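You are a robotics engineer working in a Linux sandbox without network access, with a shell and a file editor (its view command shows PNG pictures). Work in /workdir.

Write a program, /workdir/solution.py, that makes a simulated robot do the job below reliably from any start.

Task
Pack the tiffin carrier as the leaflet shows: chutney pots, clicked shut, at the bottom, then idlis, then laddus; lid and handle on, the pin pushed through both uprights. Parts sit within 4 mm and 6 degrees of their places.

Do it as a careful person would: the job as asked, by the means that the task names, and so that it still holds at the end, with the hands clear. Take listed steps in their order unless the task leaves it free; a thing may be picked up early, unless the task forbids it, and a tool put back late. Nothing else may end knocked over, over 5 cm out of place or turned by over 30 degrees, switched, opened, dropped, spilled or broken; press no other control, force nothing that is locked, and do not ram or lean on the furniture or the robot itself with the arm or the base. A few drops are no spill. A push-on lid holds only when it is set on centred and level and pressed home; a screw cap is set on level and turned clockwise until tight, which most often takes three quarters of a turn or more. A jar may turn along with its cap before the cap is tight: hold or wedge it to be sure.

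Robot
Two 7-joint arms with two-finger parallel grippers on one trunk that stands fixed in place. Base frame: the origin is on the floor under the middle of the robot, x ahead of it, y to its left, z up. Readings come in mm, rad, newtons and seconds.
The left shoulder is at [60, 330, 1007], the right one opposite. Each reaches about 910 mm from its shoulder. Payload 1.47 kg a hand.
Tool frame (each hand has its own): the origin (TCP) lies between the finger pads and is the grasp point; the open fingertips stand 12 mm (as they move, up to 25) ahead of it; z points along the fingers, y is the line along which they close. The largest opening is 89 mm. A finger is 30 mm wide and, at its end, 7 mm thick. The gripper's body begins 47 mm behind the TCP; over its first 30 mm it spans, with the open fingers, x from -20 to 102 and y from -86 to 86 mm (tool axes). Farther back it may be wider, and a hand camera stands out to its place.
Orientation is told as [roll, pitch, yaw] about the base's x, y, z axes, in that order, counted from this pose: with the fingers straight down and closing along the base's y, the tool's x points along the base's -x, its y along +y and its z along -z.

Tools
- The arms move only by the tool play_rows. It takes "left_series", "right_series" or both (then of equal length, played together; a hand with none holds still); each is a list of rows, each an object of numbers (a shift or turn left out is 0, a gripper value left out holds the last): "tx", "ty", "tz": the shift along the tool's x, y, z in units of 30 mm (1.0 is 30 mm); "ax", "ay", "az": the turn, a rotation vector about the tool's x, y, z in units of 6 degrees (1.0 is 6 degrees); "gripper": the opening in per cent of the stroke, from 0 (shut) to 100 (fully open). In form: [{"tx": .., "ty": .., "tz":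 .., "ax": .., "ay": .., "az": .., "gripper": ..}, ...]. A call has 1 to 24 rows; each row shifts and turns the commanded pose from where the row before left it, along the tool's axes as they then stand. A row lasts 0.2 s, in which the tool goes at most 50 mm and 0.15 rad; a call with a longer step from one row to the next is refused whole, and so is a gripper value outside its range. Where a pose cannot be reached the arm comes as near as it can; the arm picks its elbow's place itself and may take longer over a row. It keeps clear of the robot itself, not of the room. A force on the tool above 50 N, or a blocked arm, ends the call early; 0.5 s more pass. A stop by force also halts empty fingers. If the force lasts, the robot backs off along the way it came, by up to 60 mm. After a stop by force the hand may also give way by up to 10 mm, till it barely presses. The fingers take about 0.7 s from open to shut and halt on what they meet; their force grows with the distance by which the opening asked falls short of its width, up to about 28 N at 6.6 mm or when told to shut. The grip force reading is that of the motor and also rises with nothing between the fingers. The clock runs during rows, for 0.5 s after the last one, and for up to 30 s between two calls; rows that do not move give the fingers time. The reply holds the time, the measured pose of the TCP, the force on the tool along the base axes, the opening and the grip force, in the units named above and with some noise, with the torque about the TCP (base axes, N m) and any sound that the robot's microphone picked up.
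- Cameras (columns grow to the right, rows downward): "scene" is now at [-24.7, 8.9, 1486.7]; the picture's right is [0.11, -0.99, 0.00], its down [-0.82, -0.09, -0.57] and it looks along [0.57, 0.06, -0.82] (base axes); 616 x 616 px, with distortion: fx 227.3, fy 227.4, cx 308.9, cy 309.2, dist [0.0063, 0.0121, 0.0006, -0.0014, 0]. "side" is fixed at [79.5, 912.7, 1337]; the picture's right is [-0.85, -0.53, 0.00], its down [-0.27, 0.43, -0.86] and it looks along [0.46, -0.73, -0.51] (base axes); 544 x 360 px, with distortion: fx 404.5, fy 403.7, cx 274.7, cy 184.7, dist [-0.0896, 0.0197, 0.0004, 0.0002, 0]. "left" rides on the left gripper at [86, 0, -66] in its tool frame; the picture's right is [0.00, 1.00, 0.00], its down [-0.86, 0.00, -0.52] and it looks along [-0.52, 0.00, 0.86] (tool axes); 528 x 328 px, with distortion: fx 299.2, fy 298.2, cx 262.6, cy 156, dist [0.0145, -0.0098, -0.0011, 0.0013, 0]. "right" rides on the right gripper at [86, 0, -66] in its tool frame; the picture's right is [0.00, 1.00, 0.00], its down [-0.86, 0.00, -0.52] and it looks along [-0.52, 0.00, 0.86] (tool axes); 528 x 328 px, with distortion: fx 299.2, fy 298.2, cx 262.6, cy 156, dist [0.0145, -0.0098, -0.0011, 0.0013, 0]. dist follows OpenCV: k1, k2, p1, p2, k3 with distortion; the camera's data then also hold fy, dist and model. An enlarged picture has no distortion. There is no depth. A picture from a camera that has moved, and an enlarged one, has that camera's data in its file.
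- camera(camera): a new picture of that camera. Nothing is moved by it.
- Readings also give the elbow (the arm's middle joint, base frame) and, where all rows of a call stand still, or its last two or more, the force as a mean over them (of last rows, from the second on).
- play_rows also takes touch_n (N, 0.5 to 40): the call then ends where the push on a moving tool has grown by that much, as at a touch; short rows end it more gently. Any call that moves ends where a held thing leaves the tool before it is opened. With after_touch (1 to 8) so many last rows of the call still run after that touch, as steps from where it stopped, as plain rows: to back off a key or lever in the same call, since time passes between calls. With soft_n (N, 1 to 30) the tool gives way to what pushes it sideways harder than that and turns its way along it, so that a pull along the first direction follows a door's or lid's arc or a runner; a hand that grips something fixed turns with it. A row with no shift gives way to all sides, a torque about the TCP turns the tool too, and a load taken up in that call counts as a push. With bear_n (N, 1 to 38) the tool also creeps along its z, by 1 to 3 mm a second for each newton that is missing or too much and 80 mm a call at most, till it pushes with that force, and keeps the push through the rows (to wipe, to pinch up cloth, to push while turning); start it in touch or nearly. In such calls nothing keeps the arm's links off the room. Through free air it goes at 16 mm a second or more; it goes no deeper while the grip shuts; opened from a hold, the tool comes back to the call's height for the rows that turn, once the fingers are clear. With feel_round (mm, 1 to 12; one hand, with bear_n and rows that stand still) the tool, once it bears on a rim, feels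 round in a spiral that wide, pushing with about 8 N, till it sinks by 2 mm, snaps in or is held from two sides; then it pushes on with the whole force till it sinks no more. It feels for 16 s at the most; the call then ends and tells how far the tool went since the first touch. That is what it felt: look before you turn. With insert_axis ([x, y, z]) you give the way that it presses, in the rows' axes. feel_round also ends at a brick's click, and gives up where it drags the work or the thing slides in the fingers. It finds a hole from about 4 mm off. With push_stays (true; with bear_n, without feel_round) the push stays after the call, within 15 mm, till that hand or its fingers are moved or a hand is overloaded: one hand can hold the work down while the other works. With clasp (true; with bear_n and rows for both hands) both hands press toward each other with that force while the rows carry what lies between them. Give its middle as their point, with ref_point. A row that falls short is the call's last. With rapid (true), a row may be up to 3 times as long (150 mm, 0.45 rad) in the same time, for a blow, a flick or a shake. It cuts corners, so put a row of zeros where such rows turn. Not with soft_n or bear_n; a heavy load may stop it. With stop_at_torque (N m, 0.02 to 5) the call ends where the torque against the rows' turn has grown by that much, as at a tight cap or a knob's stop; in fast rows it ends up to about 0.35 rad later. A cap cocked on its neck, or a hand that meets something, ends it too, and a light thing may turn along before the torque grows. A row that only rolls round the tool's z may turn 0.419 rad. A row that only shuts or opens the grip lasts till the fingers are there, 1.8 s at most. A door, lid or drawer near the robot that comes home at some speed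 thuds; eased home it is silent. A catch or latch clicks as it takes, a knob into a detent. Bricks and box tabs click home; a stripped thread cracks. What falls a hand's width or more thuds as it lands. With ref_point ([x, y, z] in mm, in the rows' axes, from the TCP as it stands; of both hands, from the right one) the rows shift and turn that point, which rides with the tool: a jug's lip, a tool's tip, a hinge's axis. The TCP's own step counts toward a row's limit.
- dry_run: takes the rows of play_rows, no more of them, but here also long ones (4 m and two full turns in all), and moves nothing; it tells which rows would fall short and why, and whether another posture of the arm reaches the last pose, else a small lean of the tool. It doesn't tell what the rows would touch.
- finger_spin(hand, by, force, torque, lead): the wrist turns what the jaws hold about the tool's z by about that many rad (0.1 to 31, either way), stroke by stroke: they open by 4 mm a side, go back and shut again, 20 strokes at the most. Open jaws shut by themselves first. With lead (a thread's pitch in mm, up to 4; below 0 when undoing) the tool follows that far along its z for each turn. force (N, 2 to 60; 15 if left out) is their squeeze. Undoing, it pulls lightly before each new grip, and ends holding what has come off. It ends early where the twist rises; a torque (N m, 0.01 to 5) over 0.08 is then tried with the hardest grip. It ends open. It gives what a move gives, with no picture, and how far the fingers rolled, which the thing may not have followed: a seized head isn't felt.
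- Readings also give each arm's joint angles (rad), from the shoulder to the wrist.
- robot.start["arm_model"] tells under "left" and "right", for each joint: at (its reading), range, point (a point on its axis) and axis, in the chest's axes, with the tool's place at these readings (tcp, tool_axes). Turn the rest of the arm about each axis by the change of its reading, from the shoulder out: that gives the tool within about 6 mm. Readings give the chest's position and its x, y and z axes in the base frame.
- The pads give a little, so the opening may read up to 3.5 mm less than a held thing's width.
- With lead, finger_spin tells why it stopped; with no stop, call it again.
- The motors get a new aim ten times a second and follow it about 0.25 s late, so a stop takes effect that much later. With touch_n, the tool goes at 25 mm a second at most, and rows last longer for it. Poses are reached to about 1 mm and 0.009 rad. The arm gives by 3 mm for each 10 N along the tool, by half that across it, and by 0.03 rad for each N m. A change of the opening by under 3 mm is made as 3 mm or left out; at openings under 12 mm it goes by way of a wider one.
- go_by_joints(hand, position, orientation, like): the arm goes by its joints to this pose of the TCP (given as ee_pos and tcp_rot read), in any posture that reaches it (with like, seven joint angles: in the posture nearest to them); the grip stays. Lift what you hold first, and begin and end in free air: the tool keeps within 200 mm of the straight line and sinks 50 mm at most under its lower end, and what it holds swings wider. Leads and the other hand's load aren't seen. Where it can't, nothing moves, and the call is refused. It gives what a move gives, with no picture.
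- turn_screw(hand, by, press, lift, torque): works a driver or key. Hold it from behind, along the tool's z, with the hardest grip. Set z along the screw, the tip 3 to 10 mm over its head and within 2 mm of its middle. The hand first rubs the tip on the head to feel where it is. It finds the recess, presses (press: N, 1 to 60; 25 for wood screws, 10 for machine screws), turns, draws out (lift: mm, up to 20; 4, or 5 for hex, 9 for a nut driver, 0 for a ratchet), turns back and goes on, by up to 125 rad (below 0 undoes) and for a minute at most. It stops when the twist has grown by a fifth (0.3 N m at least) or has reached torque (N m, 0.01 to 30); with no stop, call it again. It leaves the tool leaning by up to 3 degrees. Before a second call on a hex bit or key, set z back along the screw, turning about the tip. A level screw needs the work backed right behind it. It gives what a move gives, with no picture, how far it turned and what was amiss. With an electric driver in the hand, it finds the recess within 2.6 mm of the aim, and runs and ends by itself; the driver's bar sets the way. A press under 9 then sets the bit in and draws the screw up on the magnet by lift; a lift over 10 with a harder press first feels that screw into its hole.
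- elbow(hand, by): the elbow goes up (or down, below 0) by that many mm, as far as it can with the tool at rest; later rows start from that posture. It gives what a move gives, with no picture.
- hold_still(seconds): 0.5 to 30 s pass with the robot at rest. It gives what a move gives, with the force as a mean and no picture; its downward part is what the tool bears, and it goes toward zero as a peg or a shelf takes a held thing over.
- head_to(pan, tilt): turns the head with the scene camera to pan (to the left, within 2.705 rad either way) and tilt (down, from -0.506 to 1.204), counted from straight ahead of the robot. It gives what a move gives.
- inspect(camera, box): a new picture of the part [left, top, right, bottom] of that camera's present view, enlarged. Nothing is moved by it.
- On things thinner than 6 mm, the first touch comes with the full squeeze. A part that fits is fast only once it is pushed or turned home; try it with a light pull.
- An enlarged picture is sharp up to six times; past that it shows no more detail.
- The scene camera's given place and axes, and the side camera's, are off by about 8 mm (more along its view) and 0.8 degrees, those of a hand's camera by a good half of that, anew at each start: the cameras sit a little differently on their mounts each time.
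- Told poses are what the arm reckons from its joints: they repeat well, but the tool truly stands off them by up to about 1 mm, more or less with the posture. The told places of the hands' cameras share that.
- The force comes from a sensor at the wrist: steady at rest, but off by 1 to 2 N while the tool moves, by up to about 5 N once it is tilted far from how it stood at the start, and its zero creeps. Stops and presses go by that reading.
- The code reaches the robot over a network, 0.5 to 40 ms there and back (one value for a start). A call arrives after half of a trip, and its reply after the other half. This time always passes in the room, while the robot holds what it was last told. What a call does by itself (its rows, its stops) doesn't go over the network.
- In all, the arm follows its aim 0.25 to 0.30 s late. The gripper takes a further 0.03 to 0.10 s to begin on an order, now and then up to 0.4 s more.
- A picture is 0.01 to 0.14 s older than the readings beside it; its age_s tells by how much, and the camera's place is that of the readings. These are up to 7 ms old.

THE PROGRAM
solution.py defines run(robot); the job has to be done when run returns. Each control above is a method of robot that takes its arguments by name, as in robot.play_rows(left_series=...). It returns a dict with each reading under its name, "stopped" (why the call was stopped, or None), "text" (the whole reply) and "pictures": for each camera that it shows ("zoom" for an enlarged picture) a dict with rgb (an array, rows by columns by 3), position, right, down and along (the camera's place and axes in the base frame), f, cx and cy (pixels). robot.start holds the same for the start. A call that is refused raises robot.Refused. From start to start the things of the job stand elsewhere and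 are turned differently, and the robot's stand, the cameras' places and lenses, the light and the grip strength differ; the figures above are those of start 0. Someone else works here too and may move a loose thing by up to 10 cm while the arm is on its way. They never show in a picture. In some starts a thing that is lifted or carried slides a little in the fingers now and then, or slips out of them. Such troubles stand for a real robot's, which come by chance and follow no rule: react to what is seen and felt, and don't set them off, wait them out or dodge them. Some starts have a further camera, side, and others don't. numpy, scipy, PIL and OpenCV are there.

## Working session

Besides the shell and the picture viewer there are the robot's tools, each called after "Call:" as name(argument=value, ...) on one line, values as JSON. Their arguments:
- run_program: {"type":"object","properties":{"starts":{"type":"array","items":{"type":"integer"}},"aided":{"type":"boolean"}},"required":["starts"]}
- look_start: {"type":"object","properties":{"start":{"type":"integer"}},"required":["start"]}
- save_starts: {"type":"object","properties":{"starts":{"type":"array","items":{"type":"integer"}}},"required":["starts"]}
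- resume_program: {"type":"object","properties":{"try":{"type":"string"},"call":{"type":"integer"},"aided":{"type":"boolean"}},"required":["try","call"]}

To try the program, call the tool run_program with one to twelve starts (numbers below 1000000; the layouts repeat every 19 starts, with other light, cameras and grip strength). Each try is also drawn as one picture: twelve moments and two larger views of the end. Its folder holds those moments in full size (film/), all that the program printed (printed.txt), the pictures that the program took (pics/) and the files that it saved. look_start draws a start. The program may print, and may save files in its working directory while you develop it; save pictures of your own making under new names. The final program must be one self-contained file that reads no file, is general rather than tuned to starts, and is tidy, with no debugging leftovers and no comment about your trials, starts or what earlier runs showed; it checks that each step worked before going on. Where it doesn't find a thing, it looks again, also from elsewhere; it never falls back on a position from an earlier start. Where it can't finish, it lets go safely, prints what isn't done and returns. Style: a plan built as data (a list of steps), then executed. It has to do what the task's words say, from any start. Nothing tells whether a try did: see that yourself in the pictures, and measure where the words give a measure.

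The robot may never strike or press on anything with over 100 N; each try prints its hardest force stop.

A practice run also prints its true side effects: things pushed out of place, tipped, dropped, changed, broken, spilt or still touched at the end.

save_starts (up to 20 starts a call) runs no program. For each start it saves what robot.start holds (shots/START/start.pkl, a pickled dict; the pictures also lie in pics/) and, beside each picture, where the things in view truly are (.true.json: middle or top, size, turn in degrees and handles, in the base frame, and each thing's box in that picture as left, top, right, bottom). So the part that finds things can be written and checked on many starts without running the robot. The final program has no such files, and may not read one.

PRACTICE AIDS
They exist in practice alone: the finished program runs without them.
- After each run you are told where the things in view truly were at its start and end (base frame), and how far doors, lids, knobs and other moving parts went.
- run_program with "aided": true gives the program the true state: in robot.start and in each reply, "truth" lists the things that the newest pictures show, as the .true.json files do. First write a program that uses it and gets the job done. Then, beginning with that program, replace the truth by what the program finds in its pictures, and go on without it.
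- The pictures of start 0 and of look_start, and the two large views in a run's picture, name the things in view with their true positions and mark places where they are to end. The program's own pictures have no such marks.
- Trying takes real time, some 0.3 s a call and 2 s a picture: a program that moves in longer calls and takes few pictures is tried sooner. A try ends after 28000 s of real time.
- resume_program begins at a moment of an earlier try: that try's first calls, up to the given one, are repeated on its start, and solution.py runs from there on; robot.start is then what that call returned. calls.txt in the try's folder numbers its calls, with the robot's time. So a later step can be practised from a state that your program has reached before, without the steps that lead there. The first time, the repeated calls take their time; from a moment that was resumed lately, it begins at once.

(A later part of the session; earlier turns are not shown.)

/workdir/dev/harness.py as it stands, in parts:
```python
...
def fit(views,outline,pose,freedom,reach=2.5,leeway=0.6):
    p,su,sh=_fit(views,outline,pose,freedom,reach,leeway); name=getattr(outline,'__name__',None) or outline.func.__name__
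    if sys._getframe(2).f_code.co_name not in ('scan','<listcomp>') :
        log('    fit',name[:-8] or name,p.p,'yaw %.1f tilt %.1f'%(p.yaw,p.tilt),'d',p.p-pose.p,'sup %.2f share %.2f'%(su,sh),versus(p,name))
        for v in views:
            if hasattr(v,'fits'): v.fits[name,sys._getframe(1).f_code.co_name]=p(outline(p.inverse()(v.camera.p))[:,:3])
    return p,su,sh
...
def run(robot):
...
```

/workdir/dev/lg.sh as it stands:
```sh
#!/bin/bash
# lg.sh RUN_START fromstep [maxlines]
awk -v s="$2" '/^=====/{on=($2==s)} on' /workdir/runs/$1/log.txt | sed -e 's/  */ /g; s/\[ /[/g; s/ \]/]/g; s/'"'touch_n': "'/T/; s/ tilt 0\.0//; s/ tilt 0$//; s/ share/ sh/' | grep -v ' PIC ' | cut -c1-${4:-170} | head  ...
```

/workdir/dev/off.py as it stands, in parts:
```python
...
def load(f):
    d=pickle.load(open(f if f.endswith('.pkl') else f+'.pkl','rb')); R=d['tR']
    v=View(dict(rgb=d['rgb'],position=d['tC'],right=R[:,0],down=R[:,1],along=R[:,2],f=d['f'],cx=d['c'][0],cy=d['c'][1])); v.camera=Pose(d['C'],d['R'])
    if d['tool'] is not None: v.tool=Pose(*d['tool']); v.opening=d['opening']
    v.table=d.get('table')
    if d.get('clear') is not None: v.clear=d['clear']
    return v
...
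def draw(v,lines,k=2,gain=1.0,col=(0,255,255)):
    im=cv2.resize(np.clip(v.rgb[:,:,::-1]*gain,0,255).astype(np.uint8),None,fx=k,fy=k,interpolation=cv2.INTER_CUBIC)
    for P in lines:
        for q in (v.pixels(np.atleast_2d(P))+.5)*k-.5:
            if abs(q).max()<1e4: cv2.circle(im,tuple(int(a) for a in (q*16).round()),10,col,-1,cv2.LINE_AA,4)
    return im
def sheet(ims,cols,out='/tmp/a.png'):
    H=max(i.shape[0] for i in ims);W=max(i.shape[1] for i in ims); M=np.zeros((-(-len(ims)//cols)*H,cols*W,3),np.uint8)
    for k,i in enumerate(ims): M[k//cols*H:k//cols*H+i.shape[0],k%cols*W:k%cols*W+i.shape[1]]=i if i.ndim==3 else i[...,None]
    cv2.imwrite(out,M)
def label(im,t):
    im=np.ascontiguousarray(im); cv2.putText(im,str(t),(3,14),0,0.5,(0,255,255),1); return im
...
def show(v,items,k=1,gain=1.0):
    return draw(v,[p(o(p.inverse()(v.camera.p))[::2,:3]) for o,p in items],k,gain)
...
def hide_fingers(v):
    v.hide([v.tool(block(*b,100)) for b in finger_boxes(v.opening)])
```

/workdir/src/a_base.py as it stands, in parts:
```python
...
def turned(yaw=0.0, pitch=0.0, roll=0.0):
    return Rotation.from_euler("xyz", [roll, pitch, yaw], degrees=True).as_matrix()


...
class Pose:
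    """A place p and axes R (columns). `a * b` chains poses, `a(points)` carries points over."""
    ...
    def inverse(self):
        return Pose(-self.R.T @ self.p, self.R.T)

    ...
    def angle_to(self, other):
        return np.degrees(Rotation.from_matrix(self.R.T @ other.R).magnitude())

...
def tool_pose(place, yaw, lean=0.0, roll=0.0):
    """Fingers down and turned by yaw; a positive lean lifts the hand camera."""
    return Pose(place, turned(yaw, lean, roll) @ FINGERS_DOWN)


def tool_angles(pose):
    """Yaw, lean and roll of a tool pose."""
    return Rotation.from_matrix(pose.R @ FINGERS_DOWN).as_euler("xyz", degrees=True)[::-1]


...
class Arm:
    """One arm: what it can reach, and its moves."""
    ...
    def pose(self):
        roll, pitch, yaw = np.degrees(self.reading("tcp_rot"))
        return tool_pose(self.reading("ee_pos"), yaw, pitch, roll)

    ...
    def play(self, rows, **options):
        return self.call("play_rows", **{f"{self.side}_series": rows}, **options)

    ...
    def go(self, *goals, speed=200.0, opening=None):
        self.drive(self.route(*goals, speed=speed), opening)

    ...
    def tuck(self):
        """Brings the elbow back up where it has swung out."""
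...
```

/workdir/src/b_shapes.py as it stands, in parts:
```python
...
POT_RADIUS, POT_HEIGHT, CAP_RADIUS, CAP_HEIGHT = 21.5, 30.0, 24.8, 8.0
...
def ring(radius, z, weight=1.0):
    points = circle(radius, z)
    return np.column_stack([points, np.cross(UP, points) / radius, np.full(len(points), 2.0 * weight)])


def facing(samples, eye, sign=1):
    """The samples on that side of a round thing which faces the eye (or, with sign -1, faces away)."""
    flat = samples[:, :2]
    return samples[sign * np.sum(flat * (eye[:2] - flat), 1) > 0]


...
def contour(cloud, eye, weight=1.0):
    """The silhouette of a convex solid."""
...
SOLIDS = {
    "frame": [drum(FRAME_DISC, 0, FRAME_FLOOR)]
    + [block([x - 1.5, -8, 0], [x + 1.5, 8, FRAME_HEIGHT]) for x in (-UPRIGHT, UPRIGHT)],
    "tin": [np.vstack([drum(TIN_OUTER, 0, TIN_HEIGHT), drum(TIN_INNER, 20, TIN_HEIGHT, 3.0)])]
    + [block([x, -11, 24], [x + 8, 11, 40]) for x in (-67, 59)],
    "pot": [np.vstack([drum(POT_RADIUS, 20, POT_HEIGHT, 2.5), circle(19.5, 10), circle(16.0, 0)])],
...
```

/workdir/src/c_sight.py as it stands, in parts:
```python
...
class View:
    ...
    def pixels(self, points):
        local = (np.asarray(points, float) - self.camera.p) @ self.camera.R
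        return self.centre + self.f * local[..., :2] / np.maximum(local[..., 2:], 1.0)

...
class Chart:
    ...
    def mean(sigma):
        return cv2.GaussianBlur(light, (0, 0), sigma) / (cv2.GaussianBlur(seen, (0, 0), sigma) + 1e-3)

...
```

```bash
cd /workdir; dev/lg.sh 027_start21 4 | tail -12;  dev/lg.sh 027_start21 5 22; dev/lg.sh 027_start19 6 36; grep -n "left the tool" -B6 runs/027_start21/log.txt | cut -c1-170 | tail -9
```

```text
90 play l 6 t 186.8 [599.7 121.1 841.4] [118.7 -8.2 0.1] F [0.4 0.1 -0.6] w 44.4 28.0 
 fit pot [595.6 128.2 802.6] yaw -46.4 tilt 0.2 d [0.8 -1.6 1.7] sup 0.58 sh 0.77 ERR pot [-2.4 4.2 -2.4] 58
 load moved [0.2 0. -0.4] turn [0. 0. 0.]
 fit rim [610.7 103. 743.5] yaw 87.5 d [0.4 0.3 0.] sup 0.83 sh 0.55 ERR tin [-1.3 2. -0.5] -2
 fit upright [609. 104.3 739.5] yaw -89.0 d [-0.1 0.1 0.] sup 0.71 sh 0.08 ERR frame [-2. 2.3 -0.5] 2
92 play l 1 t 187.9 [602. 120.5 841.9] [118.8 -8.1 0.1] F [0.3 0.3 -0.7] w 44.4 27.5 
93 play l 1 t 188.7 [602. 120.5 840.7] [118.8 -8.2 0.2] F [0.2 0.2 -0.4] w 44.4 27.8 
94 play l 1 t 189.5 [600.8 120.5 841.6] [118.8 -8.2 0.1] F [0.1 0.2 -0.8] w 44.4 27.5 
95 play l 14 {T4.0} t 193.4 [600.7 122.4 785.2] [118.7 -7.8 0.4] F [0.1 0.1 0.3] w 44.4 27.7 ['stopped in row 14 ']
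96 play l 2 t 194.6 [600.7 122.4 785.1] [118.7 -7.8 0.4] F [0.1 0.3 0.3] w 49.2 0.1 
97 play l 5 t 196.2 [601.3 121.4 840.5] [118.7 -7.7 0.4] F [0.2 0.3 -0.1] w 49.2 0.0 
 fit pot [597.7 127.2 747.5] yaw -46.3 d [-0.4 -0.3 0.] sup 0.62 sh 1.00 ERR pot [-1.3 2.2 -0.5] 58
===== 5 pack pot 3 call 98 t 196.2 cpu 35
 plan pot [547.3 339.8 739.5] ('left', array([180., -12., 0.]), array([-121.2, -12. , -0.]), np.float64(8.5)) 6.6 s
99 play l 22 t 207.9 [550.8 340. 830.5] [-179.9 -12.4 0.] F [0.3 0.4 -0.2] w 60.0 0.0 
 fit pot [550. 341.1 739.5] yaw 0.0 d [-0.5 -0.2 0.] sup 0.50 sh 1.00 ERR pot [0. 1.1 -0.5] -67
101 play l 10 {T4.0} t 211.3 [555.8 341.3 776.7] [-179.9 -11.9 0.] F [0.2 0.6 0.2] w 60.0 0.1 
102 play l 2 t 212.5 [555.9 341.3 777.] [-179.9 -11.9 0.] F [0.3 0.4 0.3] w 44.4 28.1 
103 play l 5 t 214.1 [556. 341.5 831.8] [-179.9 -11.9 0.] F [0.2 0.4 -0.9] w 44.4 28.2 
104 play l 16 t 217.8 [598.4 82.5 969.7] [-121.4 -12. -0.2] F [0.4 0.5 -0.9] w 44.4 26.8 
 fit pot [593.7 76. 932.3] yaw 58.5 tilt 0.2 d [0.8 2.2 0.6] sup 0.47 sh 0.64 ERR pot [-1.3 -1. 0.3] -68
 load moved [-2.1 -0.5 0.4] turn [0. 0. 0.]
 fit rim [612.4 102.4 743.5] yaw 87.5 d [0.2 0.8 0.] sup 0.21 sh 0.54 ERR tin [0.4 1.4 -0.5] -2
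!!! TROUBLE the carrier is not where it was
106 play l 4 t 219.4 [598.6 82.3 990.2] [-120.9 -12. -0.2] F [0.3 0.4 -0.6] w 44.4 27.5 
107 play l 16 t 223.1 [555.4 341.4 831.1] [-179.7 -11.8 0.2] F [0.1 0.5 -0.5] w 44.4 27.3 
108 play l 12 {T4.0} t 227.0 [556.2 341. 776.8] [-179.7 -11.8 0.1] F [0.5 0.3 0.4] w 44.4 27.4 ['stopped in row 12 ']
109 play l 2 t 228.1 [556.2 341. 776.8] [-179.7 -11.8 0.1] F [0.3 0.4 0.2] w 49.2 0.0 
110 play l 5 t 229.7 [555.8 341.3 831.7] [-179.7 -11.8 0.1] F [0.2 0.5 -0.1] w 49.2 0.2 
111 play l 17 t 233.7 [380.1 340. 1200.2] [120.1 -0.2 -0.3] F [0.4 0.6 -0.2] w 49.2 0.1 
 fit rim [610.8 101.5 743.5] yaw 87.5 d [0.1 -0. 0.] sup 0.89 sh 0.33 ERR tin [-1.2 0.5 -0.5] -2
 fit upright [610.9 102.8 739.5] yaw -90.8 d [1.7 0.2 0.] sup 0.65 sh 0.33 ERR frame [-0.1 0.8 -0.5] 0
 plan pot [548.6 340.9 739.5] ('left', array([180., -12., 0.]), array([-120.8, -12. , 0.]), np.float64(8.5)) 9.3 s
115 play l 17 t 254.8 [553.2 340.3 830.1] [179.9 -11.9 0.2] F [0. 0.5 -0.1] w 60.0 0.0 
===== 6 click on cap 1 call 122 t 224.4 cpu 43
 plan cap [773. 67.6 739.1] None 7.8 s
 plan cap [446.1 176.8 739.1] ('left', array([30., 0., 0.]), array([-178.9, 0. , 0.]), np.float64(13.2)) 8.2 s
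123 play l 24 t 245.8 [502.7 113.2 958.9] [117.6 -5.2 0.1] F [0. -0.1 -0.1] w 62.8 0.1 
124 play l 19 t 250.2 [447.4 177.5 816.9] [30. 0. -0.1] F [0. 0.1 0.] w 62.8 0.0 
 fit <lambda> [447.2 176.6 739.1] yaw 0.0 d [-0.5 -0.2 0.] sup 1.00 sh 1.00 
126 play l 10 {T4.0} t 253.5 [449.4 177.9 763.5] [30. 0. -0.1] F [0. 0.2 0.1] w 62.8 0.0 
127 play l 2 t 254.8 [449.3 177.9 763.4] [30. 0. -0.1] F [0. 0.1 0.1] w 49.2 27.8 
128 play l 5 t 256.4 [449.4 177.4 818.6] [30. 0. -0.1] F [0. 0.1 0.] w 49.2 27.4 
129 play l 24 t 261.8 [586.1 69.1 956.9] [151.4 -0.2 -0.2] F [0.1 0.1 0.1] w 49.2 26.9 
130 play l 5 t 263.3 [620.8 43.4 956.2] [-179. 0.1 -0.2] F [0.1 0.2 -0.4] w 49.2 28.0 
 fit <lambda> [618.4 44.3 926.6] yaw 151.0 tilt 0.2 d [-0.5 0.8 -0.9] sup 0.68 sh 0.82 
 load moved [-4.9 -0.8 5.4] turn [-0. 0. 0.]
 fit rim [591.7 43. 743.1] yaw 91.1 d [-0.6 -0.3 0.] sup 0.72 sh 0.80 ERR tin [-0.3 -0. -0.9] 2
 fit upright [591.3 42.8 739.1] yaw -89.4 d [-0.5 -2. 0.] sup 0.56 sh 0.93 ERR frame [-0.7 0.8 -0.9] 1
132 play l 5 t 265.1 [625.8 41.8 857.6] [-179.1 0.2 -0.2] F [0.1 0.1 0.2] w 49.2 27.4 
 fit <lambda> [620.2 42.7 823.4] yaw 150.9 tilt 0.2 d [-0.2 0.1 -0.] sup 0.64 sh 0.93 
 load moved [-3.2 -0. 4.5] turn [0. 0. -0.]
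 fit rim [591.1 43.2 743.1] yaw 90.6 d [-0.6 0.2 0.] sup 0.83 sh 0.74 ERR tin [-0.9 0.2 -0.9] 2
 fit upright [590.8 42.8 739.1] yaw -89.2 d [0.2 -0.2 0.] sup 0.72 sh 0.15 ERR frame [-1.2 0.8 -0.9] 1
 fit pot [622.7 42.5 747.1] yaw 60.6 d [-1.8 -0.4 0.] sup 0.31 sh 0.72 ERR pot [-2.3 0.5 -0.9] -28
134 play l 1 t 266.0 [626.5 41.8 857.8] [-179.6 -0.4 -0.1] F [0.1 0. 0.1] w 49.2 28.1 
135 play l 1 t 266.8 [626.5 41.8 857.8] [-179.6 -0.4 -0.1] F [0. 0. 0.1] w 49.2 27.5 
136 play l 1 t 267.5 [625.8 42.1 857.7] [-179.6 0.1 -0.2] F [0. 0.1 0.1] w 49.2 28.3 
137 play l 14 {T4.0} t 270.2 [627. 40.8 815.3] [-179.6 0.2 -0.1] F [0.2 0.2 0.6] w 49.2 27.7 ['stopped in row 8 ']
138 play l 5 t 271.8 [626.4 41. 861.2] [-179.6 0.1 -0.2] F [0.1 -0.1 0.1] w 49.2 27.8 
 fit <lambda> [619.9 41.8 825.9] yaw 150.4 tilt 0.1 d [0.7 -0.1 1.9] sup 0.62 sh 0.92 
 load moved [-0.8 0.1 1.1] turn [0. -0. 0.]
140 play l 1 t 272.7 [627.7 41.9 861.2] [-179.1 0.2 -0.2] F [0.2 -0.1 0.] w 49.2 28.4 
141 play l 1 t 273.4 [626.5 41.7 860.9] [-179.1 0.1 -0.2] F [0.1 0. -0.1] w 49.2 27.9 
142 play l 1 t 274.2 [627.5 41.8 861.] [-179.1 0.1 -0.2] F [0.1 0. 0.] w 49.2 28.1 
143 play l 14 {T4.0} t 277.1 [627.9 42. 815.4] [-179.6 0.1 0.2] F [0.3 0.1 0.7] w 49.2 27.6 ['stopped in row 8 ']
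144 play l 5 t 278.6 [627.8 41.7 862.5] [-179.6 0.1 0.3] F [0.1 0. 0.] w 49.2 28.0 
 fit <lambda> [621.9 42.4 827.4] yaw 150.4 tilt 0.4 d [0.5 0.2 0.3] sup 0.63 sh 0.85 
 load moved [0.5 -0.2 -0.3] turn [0. -0. 0.]
!!! TROUBLE the cap does not go down into its place
204-137 PIC left
205-    fit pot [594.4  74.8 933.3] yaw 59.2 tilt 0.1 d [0.4 1.4 0.4] sup 0.40 share 0.62 ERR pot [-0.6 -1.2  0.3] -68 tilt 0
206-    load moved [-1.7 -0.4 -0.7] turn [-0. -0. -0.]
207-    fit rim [613.4 100.8 743.5] yaw 88.0 tilt 0.0 d [1.1 0.7 0. ] sup 0.28 share 0.53 ERR tin [ 1.4 -0.2 -0.5] -1 tilt 0
208-!!! TROUBLE the carrier is not where it was
209-138 play l 4  t 310.5 [598.1  81.  989.7] [-120.8  -12.3    0. ] F [ 0.3  0.5 -0.9] w 44.4 27.6 
210:139 play l 16  t 314.0 [555.8 342.8 850.2] [179.8 -12.2   0.2] F [0.5 0.4 0. ] w 0.0 19.8 ['heard: thud', 'stopped in row 15 the held thing left the tool; the command
211:!!! TROUBLE the left hand was stopped on its way: stopped in row 15 (left hand): the held thing left the tool; the commanded pose is now the measured one
```

```bash
cd /workdir; cat > dev/vw.py <<'E'
exec(open('/workdir/dev/off.py').read())
# vw.py cols scale run:n run:n ...   (n with trailing r = raw)
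ims=[]; run=None
for a in sys.argv[3:]:
    if ':' in a: run,a=a.split(':')
    raw=a.endswith('r'); f=f'/workdir/runs/{run}/v/{int(a.rstrip("r")):03d}.pkl'; v=load(f); d=pickle.load(open(f,'rb'))
    g=min(2.5,200/np.percentile(v.rgb,97)); k=float(sys.argv[2])
    im=draw(v,[] if raw else [P[::2] for P in d['fits'].values()],k,g)
    if not raw:
        m=cv2.resize(v.clear,im.shape[1::-1],interpolation=0); im[cv2.morphologyEx(m,cv2.MORPH_GRADIENT,np.ones((2,2)))>0]=(255,0,255)
    ims.append(label(im,run[-2:]+':'+a))
sheet(ims,int(sys.argv[1])); print(ims[0].shape)
E
python3 dev/vw.py 2 0.9 027_start19:131 133r 027_start21:105 105r 027_start49:119 121
```

```text
(295, 475, 3)
```

View /tmp/a.png

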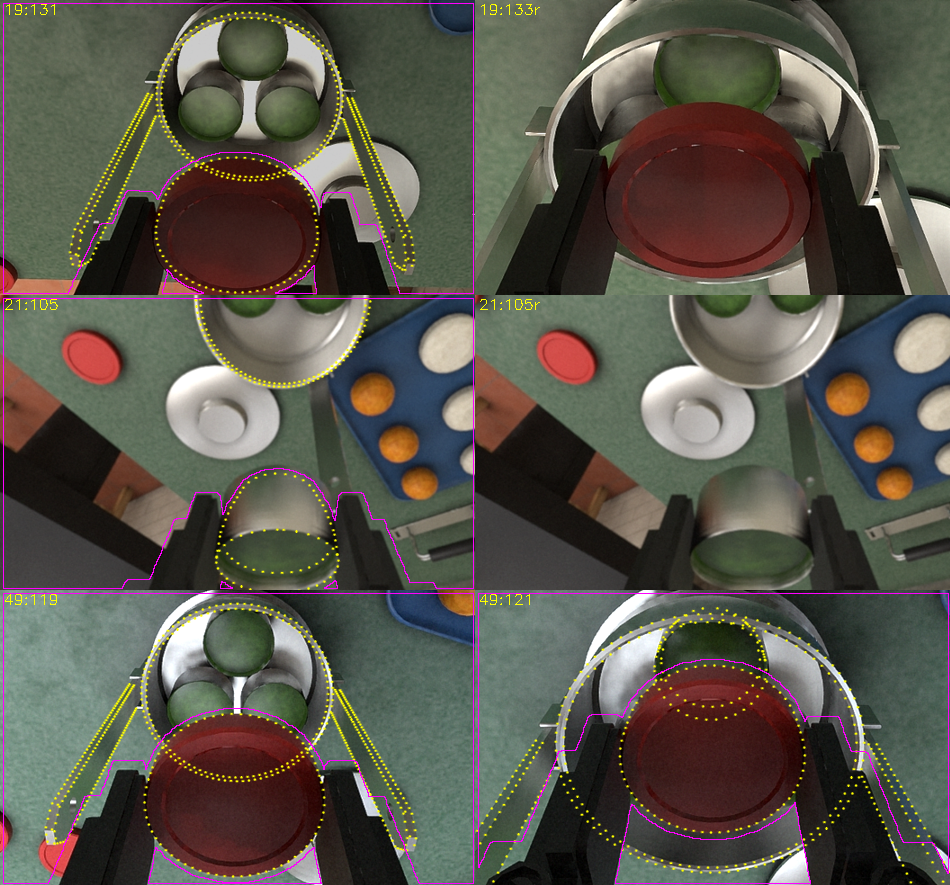

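```bash
cd /workdir; cat > /tmp/c1.py <<'E'
exec(open('/workdir/dev/off.py').read())
ims=[]
for run,n in (('027_start19',131),('027_start19',133),('027_start49',121),('027_start19',125)):
    f=f'/workdir/runs/{run}/v/{n:03d}.pkl'; v=load(f); d=pickle.load(open(f,'rb')); P=[p for k,p in d['fits'].items() if k[0]=='<lambda>'][0]
    v.clear[:]=0; v.clear[3:-3,3:-3]=1; hide_fingers(v)
    c=P.mean(0); pose=Pose([*c[:2],P[:,2].min()],turned(tool_angles(v.tool)[0]))
    def o(eye): return np.vstack([contour(SOLIDS['cap'][0],eye),facing(ring(CAP_RADIUS,CAP_HEIGHT),eye)])
    for r in (4,2): pose,su,sh=fit([v],o,pose,(9,9,9,15,15,0),reach=r)
    print(n,su,'in tool',v.tool.inverse()(pose([0,0,4])),'tilt',pose.tilt,Rotation.from_matrix(pose.R).as_euler('xyz',degrees=True),tool_angles(v.tool))
    im=show(v,[(o,pose)],2,2.0); u=(v.pixels(pose([0,0,4]))*2).astype(int); ims.append(im[max(0,u[1]-230):u[1]+230,max(0,u[0]-300):u[0]+300])
sheet(ims,2)
E
python3 /tmp/c1.py
```

```text
131 0.5440968935270779 in tool [-2.8 -1.3 29.1] tilt 9.904596366221678 [   0.7   -9.9 -179.1] [-179.     0.1   -0.2]
133 0.4887483509262465 in tool [-7.5 -0.9 35.3] tilt 11.331473391780188 [   0.2  -11.3 -179.1] [-179.1    0.2   -0.2]
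121 0.6767527870895361 in tool [ 2.  -0.8 23.3] tilt 9.415949409799698 [  -6.3    7.  -179.1] [-178.8    8.2   -0.1]
125 0.9953707680132683 in tool [ 0.8 -0.5 73.6] tilt 0.27953735256067824 [-0.1  0.3 30. ] [30.   0.  -0.1]
```

View /tmp/a.png

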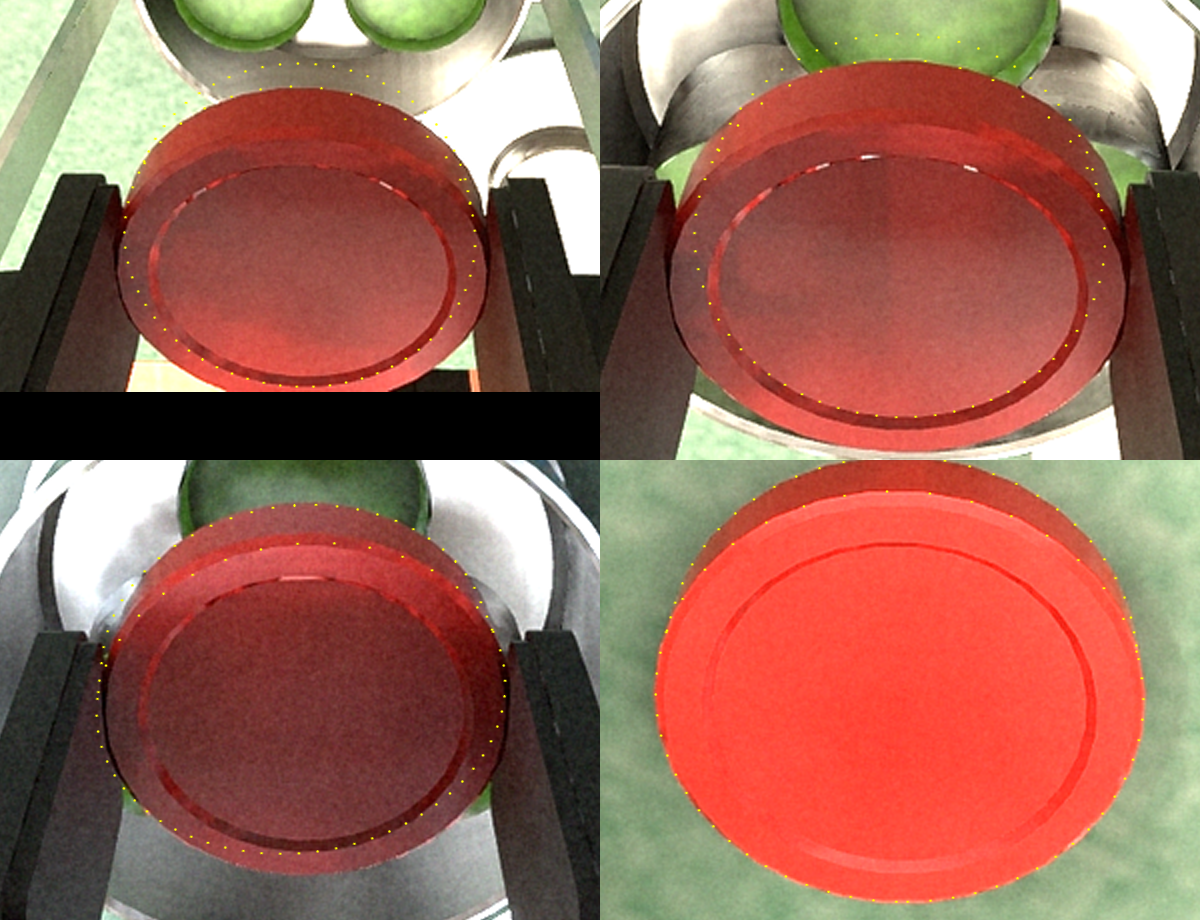

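```bash
cd /workdir; cat src/a_base.py > solution.py; cat >> solution.py <<'E'

np.set_printoptions(precision=1,suppress=True,linewidth=200)
def run(robot):
    rd=dict(robot.start); a=Arm(robot,rd,'left')
    a.go(tool_pose([600,150,960],150,5)); a.tuck()
    base=a.pose; cum=np.zeros(3)
    def e(): return a.pose.p-base.p-cum
    def mv(d,n=1,z=0,**k):
        nonlocal cum
        t=base.R.T@np.array(d,float)/30/n; cum=cum+d
        a.play([dict(tx=float(t[0]),ty=float(t[1]),tz=float(t[2]))]*n+[{}]*z,**k); return ' '.join('%.1f'%x for x in e())
    print('zero',[mv([0,0,0]) for _ in range(4)])
    print('x.3',[mv([.3,0,0]) for _ in range(8)])
    print('y.3',[mv([0,.3,0]) for _ in range(8)])
    print('-x1',[mv([-1,0,0]) for _ in range(4)])
    print('x1 z5',[mv([1,0,0],1,5) for _ in range(4)])
    print('z50',[mv([0,0,s*50],5) for s in (1,-1)*3])
    print('z50 slow',[mv([0,0,s*20],10) for s in (1,-1)*3])
    print('z50 touch',[mv([0,0,s*20],4,touch_n=4) for s in (1,-1)*3])
    print('x50',[mv([s*50,0,0],5) for s in (-1,1)*3])
    print('y50',[mv([0,s*50,0],5) for s in (-1,1)*3])
    print('turn',a.pose.angle_to(base))
E
```

```text
(no output)
```

Call:
run_program(starts=[21])

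```text
start 21: the program ran to its end; ended at 84 s after 60 calls; force stops 0; side effects: none; picture: runs/028_start21/film.png
truly, at the start (base frame, mm): tiffin carrier frame middle [706.0, 133.0, 830.0], turned 157.0 degrees; tiffin tin middle [684.0, 308.0, 764.0], turned -78.0 degrees; tiffin tin middle [657.0, 524.0, 764.0], turned -130.0 degrees; tiffin tin middle [462.0, 561.0, 764.0], turned -30.0 degrees; green chutney pot middle [550.0, 340.0, 755.0], turned -113.0 degrees; small idli middle [714.0, -6.0, 755.0], turned -88.0 degrees; boondi laddu middle [641.0, -14.0, 761.0], turned -88.0 degrees; green chutney pot middle [502.0, 258.0, 755.0], turned -58.0 degrees; small idli middle [717.0, -83.0, 755.0], turned -88.0 degrees; boondi laddu middle [644.0, -86.0, 761.0], turned -88.0 degrees; green chutney pot middle [558.0, 184.0, 755.0], turned -8.0 degrees; small idli middle [720.0, -160.0, 755.0], turned -88.0 degrees; boondi laddu middle [647.0, -157.0, 761.0], turned -88.0 degrees; tiffin lid middle [498.0, 30.0, 749.0], turned -95.0 degrees; tiffin handle middle [651.0, -275.0, 769.0], turned -179.0 degrees; tiffin locking pin middle [504.0, -252.0, 756.0], turned 177.0 degrees
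truly, at the end (base frame, mm): tiffin carrier frame middle [706.0, 133.0, 830.0], turned 157.0 degrees; tiffin tin middle [684.0, 308.0, 764.0], turned -78.0 degrees; tiffin tin middle [657.0, 524.0, 764.0], turned -130.0 degrees; tiffin tin middle [462.0, 561.0, 764.0], turned -30.0 degrees; green chutney pot middle [550.0, 340.0, 755.0], turned -113.0 degrees; small idli middle [714.0, -6.0, 755.0], turned -88.0 degrees; boondi laddu middle [641.0, -14.0, 761.0], turned -88.0 degrees; green chutney pot middle [502.0, 258.0, 755.0], turned -58.0 degrees; small idli middle [717.0, -83.0, 755.0], turned -88.0 degrees; boondi laddu middle [644.0, -86.0, 761.0], turned -88.0 degrees; green chutney pot middle [558.0, 184.0, 755.0], turned -8.0 degrees; small idli middle [720.0, -160.0, 755.0], turned -88.0 degrees; boondi laddu middle [647.0, -157.0, 761.0], turned -88.0 degrees; tiffin lid middle [498.0, 30.0, 749.0], turned -95.0 degrees; tiffin handle middle [651.0, -275.0, 769.0], turned -179.0 degrees; tiffin locking pin middle [504.0, -252.0, 756.0], turned 177.0 degrees
zero ['0.0 0.2 -0.2', '0.0 0.2 -0.2', '0.0 0.2 -0.2', '0.0 0.2 -0.2']
x.3 ['-0.3 0.2 -0.2', '-0.7 0.1 -0.2', '-0.1 0.4 -0.5', '-0.7 -0.3 -0.1', '0.1 -0.3 0.1', '-0.2 -0.3 0.1', '-0.5 -0.3 0.1', '-0.8 -0.3 0.1']
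y.3 ['0.1 -0.3 0.1', '0.0 -0.6 0.0', '0.1 -0.9 0.0', '-0.1 -0.1 -0.1', '-0.1 -0.5 0.0', '-0.1 -0.8 0.0', '-0.1 -1.1 0.0', '0.6 -0.1 -0.1']
-x1 ['0.4 -0.4 -0.4', '0.5 -0.7 -0.2', '0.2 -0.9 0.0', '0.2 -0.3 0.2']
x1 z5 ['0.1 0.1 0.1', '0.3 -0.9 0.3', '0.3 -0.4 0.1', '0.4 -0.5 0.0']
z50 ['0.6 -0.4 -0.1', '-0.2 -0.4 0.2', '-0.1 -0.6 0.6', '0.6 0.2 -0.6', '0.2 -0.6 0.2', '0.2 -0.6 -0.3']
z50 slow ['0.9 -0.2 0.1', '0.7 -0.2 -0.6', '0.4 -0.4 0.4', '0.0 -0.4 -0.8', '0.4 -0.7 0.1', '0.7 -0.6 -0.1']
z50 touch ['0.0 -0.1 -0.1', '0.5 0.1 -0.1', '0.6 -0.2 0.2', '0.2 -0.8 0.6', '0.0 -0.3 0.2', '0.3 -0.4 -0.4']
x50 ['0.7 -0.0 0.1', '1.0 -0.0 0.0', '0.0 -0.5 0.2', '0.3 -0.2 -0.1', '0.6 -0.4 0.2', '0.8 -0.7 0.3']
y50 ['0.2 -0.3 0.2', '-0.1 -0.6 0.2', '0.6 -0.1 0.0', '0.3 -0.3 -0.2', '0.5 -0.7 0.3', '0.4 -0.1 -0.5']
turn 0.0
```

```bash
cd /workdir; dev/lg.sh 027_start19 6 400 150 | tail -n +37 | grep -E "plan|TROUBLE|fit .lambda|heard|stopped" | head -50; echo; dev/lg.sh 027_start49 6 400 150 | tail -n +43 | grep -E "plan|TROUBLE|load|heard|stopped" | head -36; grep -h "tilt [1-9][0-9]*$" runs/027_*/log.txt | head
```

```text
149 play l 12 {T4.0} t 292.0 [449.6 177.9 763.6] [30. -0.2 0.] F [-0.1 0. 0.4] w 49.2 27.5 ['stopped in row 12 ']
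 plan cap [773.1 67.6 739.1] None 6.4 s
 plan cap [446.9 176.4 739.1] None 5.3 s
 plan cap [374. 297.7 739.1] None 6.4 s
 plan cap [773.1 67.6 739.1] ('left', array([165., 16., 0.]), array([75., 16., 0.]), np.float64(6.1)) 3.5 s
 fit <lambda> [770.9 68.1 739.1] yaw 0.0 d [-0.6 0.5 0.] sup 0.99 sh 1.00 
163 play l 12 {T4.0} t 349.1 [492.2 109.4 766.9] [75.1 16.2 0.] F [0. 0. 0.5] w 49.2 27.7 ['stopped in row 12 ']
 plan cap [490.4 102.6 739.3] None 7.4 s
 plan cap [490.4 102.6 739.3] ('left', array([150.2, 0. , 0.]), array([150., 0., 0.]), np.float64(1.5)) 2.8 s
 fit <lambda> [488.3 101.1 739.3] yaw -89.8 d [-0.5 0. 0.] sup 0.99 sh 1.00 
173 play l 12 {T4.0} t 382.4 [432.3 60.6 763.9] [150.1 -0.2 0.] F [0.1 -0.1 0.4] w 49.6 27.5 ['stopped in row 12 ']
 plan cap [430.6 61.6 739.4] None 7.5 s
 plan cap [430.6 61.6 739.4] ('left', array([150.2, -4. , 0.]), array([150., -4., 0.]), np.float64(1.6)) 2.2 s
 fit <lambda> [430.2 61.3 739.4] yaw -89.8 d [-0.4 -0.3 0.] sup 1.00 sh 1.00 
182 play l 12 {T4.0} t 409.6 [414.4 59.9 764.7] [149.6 -4.1 -0.1] F [0.1 0. 0.5] w 49.6 27.5 ['stopped in row 12 ']
 plan cap [410.6 62.1 739.3] None 7.7 s
 plan cap [410.6 62.1 739.3] ('right', array([-135.2, 0. , 0.]), array([-135., 0., 0.]), np.float64(1.5)) 3.2 s
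 fit <lambda> [411.2 61.9 739.3] yaw -90.2 d [0.6 -0.2 0.] sup 1.00 sh 1.00 
192 play r 12 {T4.0} t 445.8 [452.4 63.5 763.2] [-135.2 0.1 0.] F [0.1 -0.1 0.3] w 49.6 27.6 ['stopped in row 12 ']
 plan cap [451.1 62.2 739.5] None 7.7 s
!!! TROUBLE no hand can bring the cap to its place
 plan cap [450.9 62.4 739.1] None 5.9 s
 plan cap [446.8 176.5 739.1] None 5.7 s
 plan cap [374. 297.7 739.1] None 5.9 s
 plan cap [450.9 62.4 739.1] ('left', array([135., 0., 0.]), array([150., 0., 0.]), np.float64(1.6)) 2.0 s
 fit <lambda> [449.9 63. 739.1] yaw 0.0 d [-1. 0.6 0.] sup 0.99 sh 1.00 
207 play l 12 {T4.0} t 509.6 [433.4 60.9 763.5] [150.2 0.1 0.1] F [0. 0.1 0.6] w 49.2 27.6 ['stopped in row 12 ']
 plan cap [431.5 61.9 739.2] None 6.9 s
 plan cap [431.5 61.9 739.2] ('right', array([-134.9, 0. , 0.]), array([-150., 0., 0.]), np.float64(1.6)) 2.8 s
 fit <lambda> [433. 61.2 739.2] yaw 15.1 d [-0.1 -0.7 0.] sup 0.99 sh 1.00 
217 play r 12 {T4.0} t 545.7 [473.8 83.7 763.7] [-150. -0.1 0.1] F [0. 0. 0.1] w 49.6 27.8 ['stopped in row 12 ']
 plan cap [471.9 82.5 739.1] None 6.6 s
 plan cap [471.9 82.5 739.1] ('left', array([149.8, -4. , 0.]), array([150., -4., 0.]), np.float64(1.6)) 1.8 s
 fit <lambda> [479. 76.1 739.1] yaw -0.2 d [0.7 -0.1 0.] sup 0.15 sh 1.00 
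!!! TROUBLE the cap is not where it was
 plan cap [414.7 96.8 739.1] None 7.9 s
 plan cap [446.9 176.5 739.1] None 7.9 s
 plan cap [374. 297.7 739.1] None 8.0 s
 plan cap [414.7 96.8 739.1] ('right', array([-135., 0., 0.]), array([-135., 0., 0.]), np.float64(1.7)) 2.1 s
 fit <lambda> [414.4 96.9 739.1] yaw 0.0 d [-0.3 0.1 0.] sup 1.00 sh 1.00 
234 play r 12 {T4.0} t 619.4 [413.7 103.8 763.2] [-135. -0.1 -0.3] F [-0.1 0.1 0.3] w 49.6 28.0 ['stopped in row 12 ']
 plan cap [412.3 102.6 738.7] None 6.9 s
 plan cap [412.3 102.6 738.7] ('left', array([120., -4., 0.]), array([150., -4., 0.]), np.float64(1.7)) 1.8 s
 fit <lambda> [411.5 103.9 738.7] yaw 0.0 d [0.8 -0.2 0.] sup 0.99 sh 1.00 
245 play l 12 {T4.0} t 656.1 [417.3 60.2 764.5] [149.9 -3.7 -0.2] F [0.3 0. 0.5] w 49.2 28.1 ['stopped in row 12 ']
 plan cap [413.7 62.4 739.] None 7.3 s
 plan cap [413.7 62.4 739.] ('right', array([-135.1, 0. , 0.]), array([-150., 0., 0.]), np.float64(1.5)) 3.8 s
 fit <lambda> [414.3 62. 739.] yaw 29.9 d [0.7 -0.4 0.] sup 0.99 sh 1.00 
255 play r 12 {T4.0} t 693.8 [474.1 83.1 762.6] [-150. 0.1 0.] F [-0.1 0.1 0.7] w 49.6 28.0 ['stopped in row 12 ']
 plan cap [473. 82.5 738.9] None 7.7 s

 plan cap [419.5 38.8 738.6] ('right', array([105., 0., 0.]), array([-179.2, 0. , 0.]), np.float64(9.1)) 8.2 s
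 load moved [-1.8 -1. 4.2] turn [-0. -0. 0.]
 load moved [0.5 -0.4 -1.3] turn [-0. 0. -0.]
159 play r 14 {T4.0} t 327.9 [626.8 -5.5 808.] [-179.9 -0.1 -0.1] F [-1.2 0.6 0.3] w 48.5 26.6 ['stopped in row 9 ']
 load moved [-3.5 0.4 3.5] turn [-0. 0. 0.]
163 play r 14 {T4.0} t 333.2 [630. -5.8 814.9] [-179.9 0.1 -0.3] F [0.4 0.4 1.] w 48.5 27.0 ['stopped in row 8 ']
 load moved [-5. -0.1 4.4] turn [-0. 0. 0.]
!!! TROUBLE the cap does not go down into its place
168 play r 12 {T4.0} t 344.6 [420.5 42.7 771.] [105.1 0.2 -0.2] F [-0.1 0.1 -0.1] w 48.5 27.2 ['stopped in row 8 ']
 plan cap [421.5 37. 738.6] ('right', array([105., 0., 0.]), array([-179.2, 0. , 0.]), np.float64(9.4)) 8.2 s
 load moved [-1.5 -1.6 4.3] turn [-0. 0. 0.]
 load moved [3.6 0.1 -5.5] turn [-0. 0. -0.]
188 play r 14 {T4.0} t 391.4 [624.4 -6.5 801.8] [179.9 -0.4 -0.1] F [0. 0.2 0.6] w 48.5 27.5 ['stopped in row 9 ']
 load moved [-0.1 -0.1 -0.4] turn [-0. 0. -0.]
194 play r 14 {T4.0} t 398.6 [625.4 -6.4 801.6] [-179.6 -0.1 -0.2] F [-0.4 0.5 0.4] w 48.5 27.4 ['stopped in row 9 ']
 load moved [-0.1 0.4 0.3] turn [-0. 0. 0.]
!!! TROUBLE the cap does not go down into its place
199 play r 12 {T4.0} t 411.3 [422.3 41.6 763.1] [104.9 -0.2 0.] F [-0.5 0.2 0.5] w 48.5 27.3 ['stopped in row 12 ']
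 plan cap [423.2 36.8 738.6] ('right', array([105., 0., 0.]), array([-179.1, 0. , 0.]), np.float64(9.5)) 8.2 s
 load moved [-2.2 -1.6 4.4] turn [-0. 0. 0.]
 load moved [3.4 0. -6.2] turn [0. -0. -0.]
219 play r 14 {T4.0} t 458.8 [624.7 -6.5 801.7] [-179.7 -0.1 -0.1] F [-0.1 0.1 0.2] w 48.5 28.3 ['stopped in row 9 ']
 load moved [-3. 0.3 5.6] turn [0. 0. 0.]
225 play r 14 {T4.0} t 465.3 [627.1 -5.9 814.9] [-179.7 0. -0.2] F [-0.2 0.2 0.3] w 48.5 27.8 ['stopped in row 7 ']
 load moved [-0.8 -0.2 0.9] turn [-0. 0. 0.]
!!! TROUBLE the cap does not go down into its place
230 play r 12 {T4.0} t 477.6 [423.2 42.3 763.5] [105.1 -0.4 -0.4] F [-0.6 0.3 0.4] w 48.5 28.0 ['stopped in row 12 ']
 plan cap [423.9 37.9 738.6] ('left', array([-105., 8., 0.]), array([-179.2, 8. , 0.]), np.float64(5.7)) 5.4 s
 load moved [-0.9 -0.7 0.7] turn [-0. -0. -0.]
 load moved [0.2 0.2 -0.1] turn [-0. 0. 0.]
!!! TROUBLE the carrier is not where it was
249 play l 12 {T4.0} t 526.5 [420.6 31.8 764.9] [-105.1 8.1 0.1] F [0.5 0.6 -0.3] w 48.5 28.2 ['stopped in row 12 ']
    fit tin [591.9  41.  921.4] yaw 89.2 tilt 1.5 d [-0.5 -1.1 -0.2] sup 0.74 share 0.38 ERR tin [0.9 1.  0.4] 0 tilt 1
    fit pot [640.6 101.3 803.8] yaw 58.9 tilt 0.4 d [2.1 0.1 3. ] sup 0.63 share 0.75 ERR pot [-3.4  1.3 -1.2] 7 tilt 1
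```

```bash
cd /workdir; python3 - <<'E'
import cv2
im=cv2.imread('runs/027_start19/film.png'); print(im.shape); cv2.imwrite('/tmp/a.png',cv2.resize(im[600:],None,fx=1.2,fy=1.2,interpolation=cv2.INTER_CUBIC))
E
```

```text
(1000, 1280, 3)
```

View /tmp/a.png

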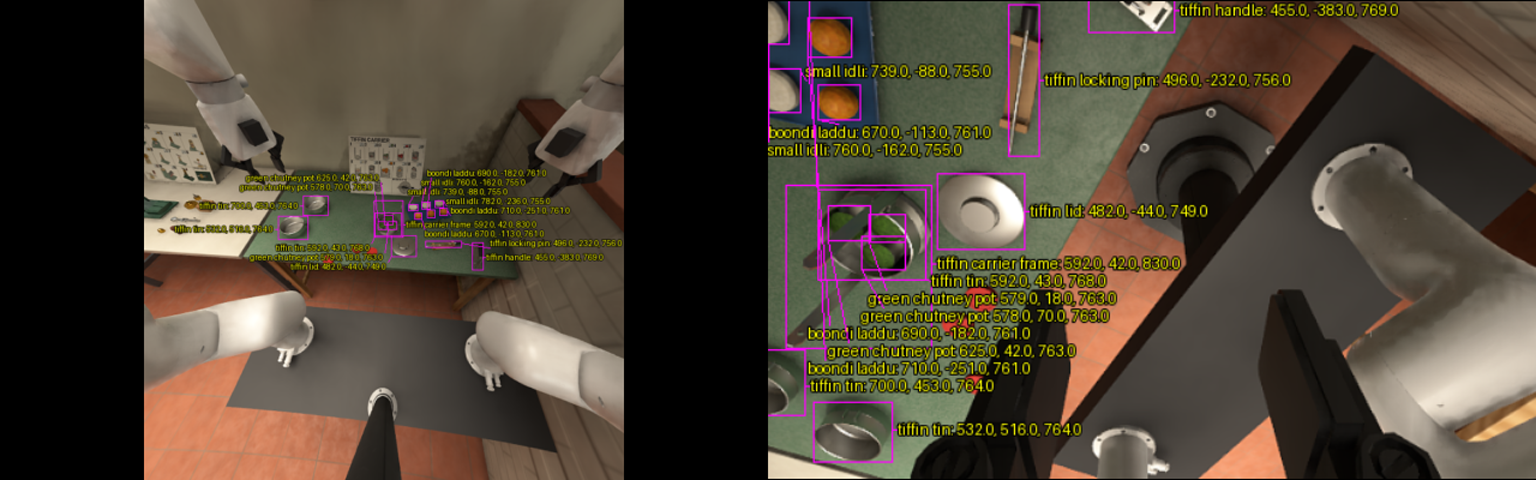

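```bash
cd /workdir; for s in 49 21 19; do dev/lg.sh 027_start$s 3 40 130| grep -E "fit (pot|rim)|load|T4"; echo; done; python3 dev/vw.py 3 0.9 027_start49:$(grep -A30 "===== 3" runs/027_start49/log.txt | grep PIC | head -4 | tail -3| cut -d' ' -f1 | xargs) 027_start21:$(grep -A30 "===== 3" runs/027_start21/log.txt | grep PIC | head -4 | tail -3 | cut -d' ' -f1 | xargs)
```

```text
 fit pot [568.7 97.1 738.6] yaw 0.0 d [0.9 0.8 0.] sup 0.68 sh 1.00 ERR pot [-0.3 1.1 -1.4] -11
67 play l 10 {T4.0} t 140.7 [568.7 99.9 775.8] [90.1 4.1 0.] F [-0.2 -0.1 -0.1] w 60.0 0.0 
 fit pot [626.4 -4.6 930.3] yaw 91.1 tilt 0.3 d [2.3 0.5 2.5] sup 0.51 sh 0.61 ERR pot [-3.6 0.4 -2.7] -11
 load moved [-2.3 -0.5 0.7] turn [-0. -0. -0.]
 fit rim [598.7 -5.5 742.6] yaw -88.7 d [0.6 0.7 0.] sup 0.75 sh 0.82 ERR tin [-2.3 0.5 -1.4] 0
 fit pot [629.2 -4.5 802.2] yaw 90.9 tilt 0.2 d [0.7 0. 0.7] sup 0.55 sh 0.70 ERR pot [-3.8 0.5 -1.8] -11
 load moved [0.7 -0. -0.6] turn [0. -0. 0.]
 fit rim [598.5 -5.7 742.6] yaw -88.5 d [-0.2 -0.2 0.] sup 0.84 sh 0.73 ERR tin [-2.5 0.3 -1.4] 0
77 play l 14 {T4.0} t 157.4 [628. -6. 784.3] [-178.8 4.4 -0.1] F [0.1 0.7 0.1] w 43.5 27.9 ['stopped in row 13 ']
 fit pot [629.3 -5.6 746.6] yaw 91.1 d [-0.1 -0.2 0.] sup 0.67 sh 1.00 ERR pot [-3.7 0.4 -1.4] -11

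 fit pot [557.4 185.5 739.5] yaw 0.0 d [0.8 -0.1 0.] sup 0.70 sh 1.00 ERR pot [-0.6 1.5 -0.5] 8
69 play l 10 {T4.0} t 145.2 [556.3 188.3 777.2] [120.3 4.1 0.] F [0.1 0.2 0.] w 60.0 0.0 
 fit pot [640.2 104.3 929.9] yaw 59.9 tilt 0.1 d [1.4 0.7 2.3] sup 0.55 sh 0.76 ERR pot [-3.8 1.3 -3.1] 7
 load moved [-1.8 -0.7 2.3] turn [0. 0. -0.]
 fit rim [610.8 102. 743.5] yaw 88.7 d [-0.3 0.4 0.] sup 0.63 sh 0.77 ERR tin [-1.2 1. -0.5] -0
 fit pot [640.6 101.3 803.8] yaw 58.9 tilt 0.4 d [2.1 0.1 3.] sup 0.63 sh 0.75 ERR pot [-3.4 1.3 -1.2] 7 tilt 1
 load moved [0.7 -0.1 -1.4] turn [0. 0. -0.]
 fit rim [610.4 101.9 743.5] yaw 87.5 d [-0.5 0. 0.] sup 0.81 sh 0.71 ERR tin [-1.6 0.9 -0.5] -2
79 play l 14 {T4.0} t 160.9 [639.1 100.1 785.8] [179. 4.2 0.1] F [0.2 0. 0.5] w 44.0 27.2 ['stopped in row 14 ']
 fit pot [642.1 100.6 747.5] yaw 58.7 d [-0.5 -0.2 0.] sup 0.74 sh 1.00 ERR pot [-1.9 0.6 -0.5] 7

 fit pot [497.8 88.7 739.1] yaw 0.0 d [0. -0.3 0.] sup 0.75 sh 1.00 ERR pot [-0.2 0.7 -0.9] -30
79 play l 10 {T4.0} t 142.3 [497.2 90.4 776.8] [119.9 -0.2 0.2] F [0.1 0. 0.] w 60.0 0.1 
 fit pot [620.1 42.9 931.4] yaw 59.1 tilt 0.1 d [2. 0.3 1.8] sup 0.52 sh 0.66 ERR pot [-1.9 -0.1 -0.6] -30
 load moved [-1. -0.3 -0.3] turn [0. 0. 0.]
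 fit rim [591.7 42. 743.1] yaw 89.2 d [-0.4 0.7 0.] sup 0.69 sh 0.87 ERR tin [-0.3 0. -0.9] 0
 fit pot [621.2 41.7 801.2] yaw 59.5 tilt 0.3 d [2.4 -0.3 2.] sup 0.46 sh 0.76 ERR pot [-2.8 -0.3 -0.8] -30
 load moved [-0.6 0.3 1.] turn [-0. 0. -0.]
 fit rim [590.9 42.3 743.1] yaw 89.5 d [-0.8 0.3 0.] sup 0.79 sh 0.74 ERR tin [-1.1 0.3 -0.9] 0
87 play l 14 {T4.0} t 156.3 [622.3 41.5 785.4] [179.3 -0.1 0.4] F [0.3 0. 0.3] w 44.4 27.3 ['stopped in row 14 ']
 fit pot [622.8 41.4 747.1] yaw 59.5 d [0.7 0.2 0.] sup 0.65 sh 1.00 ERR pot [-2.2 0.4 -0.9] -30

(295, 475, 3)
```

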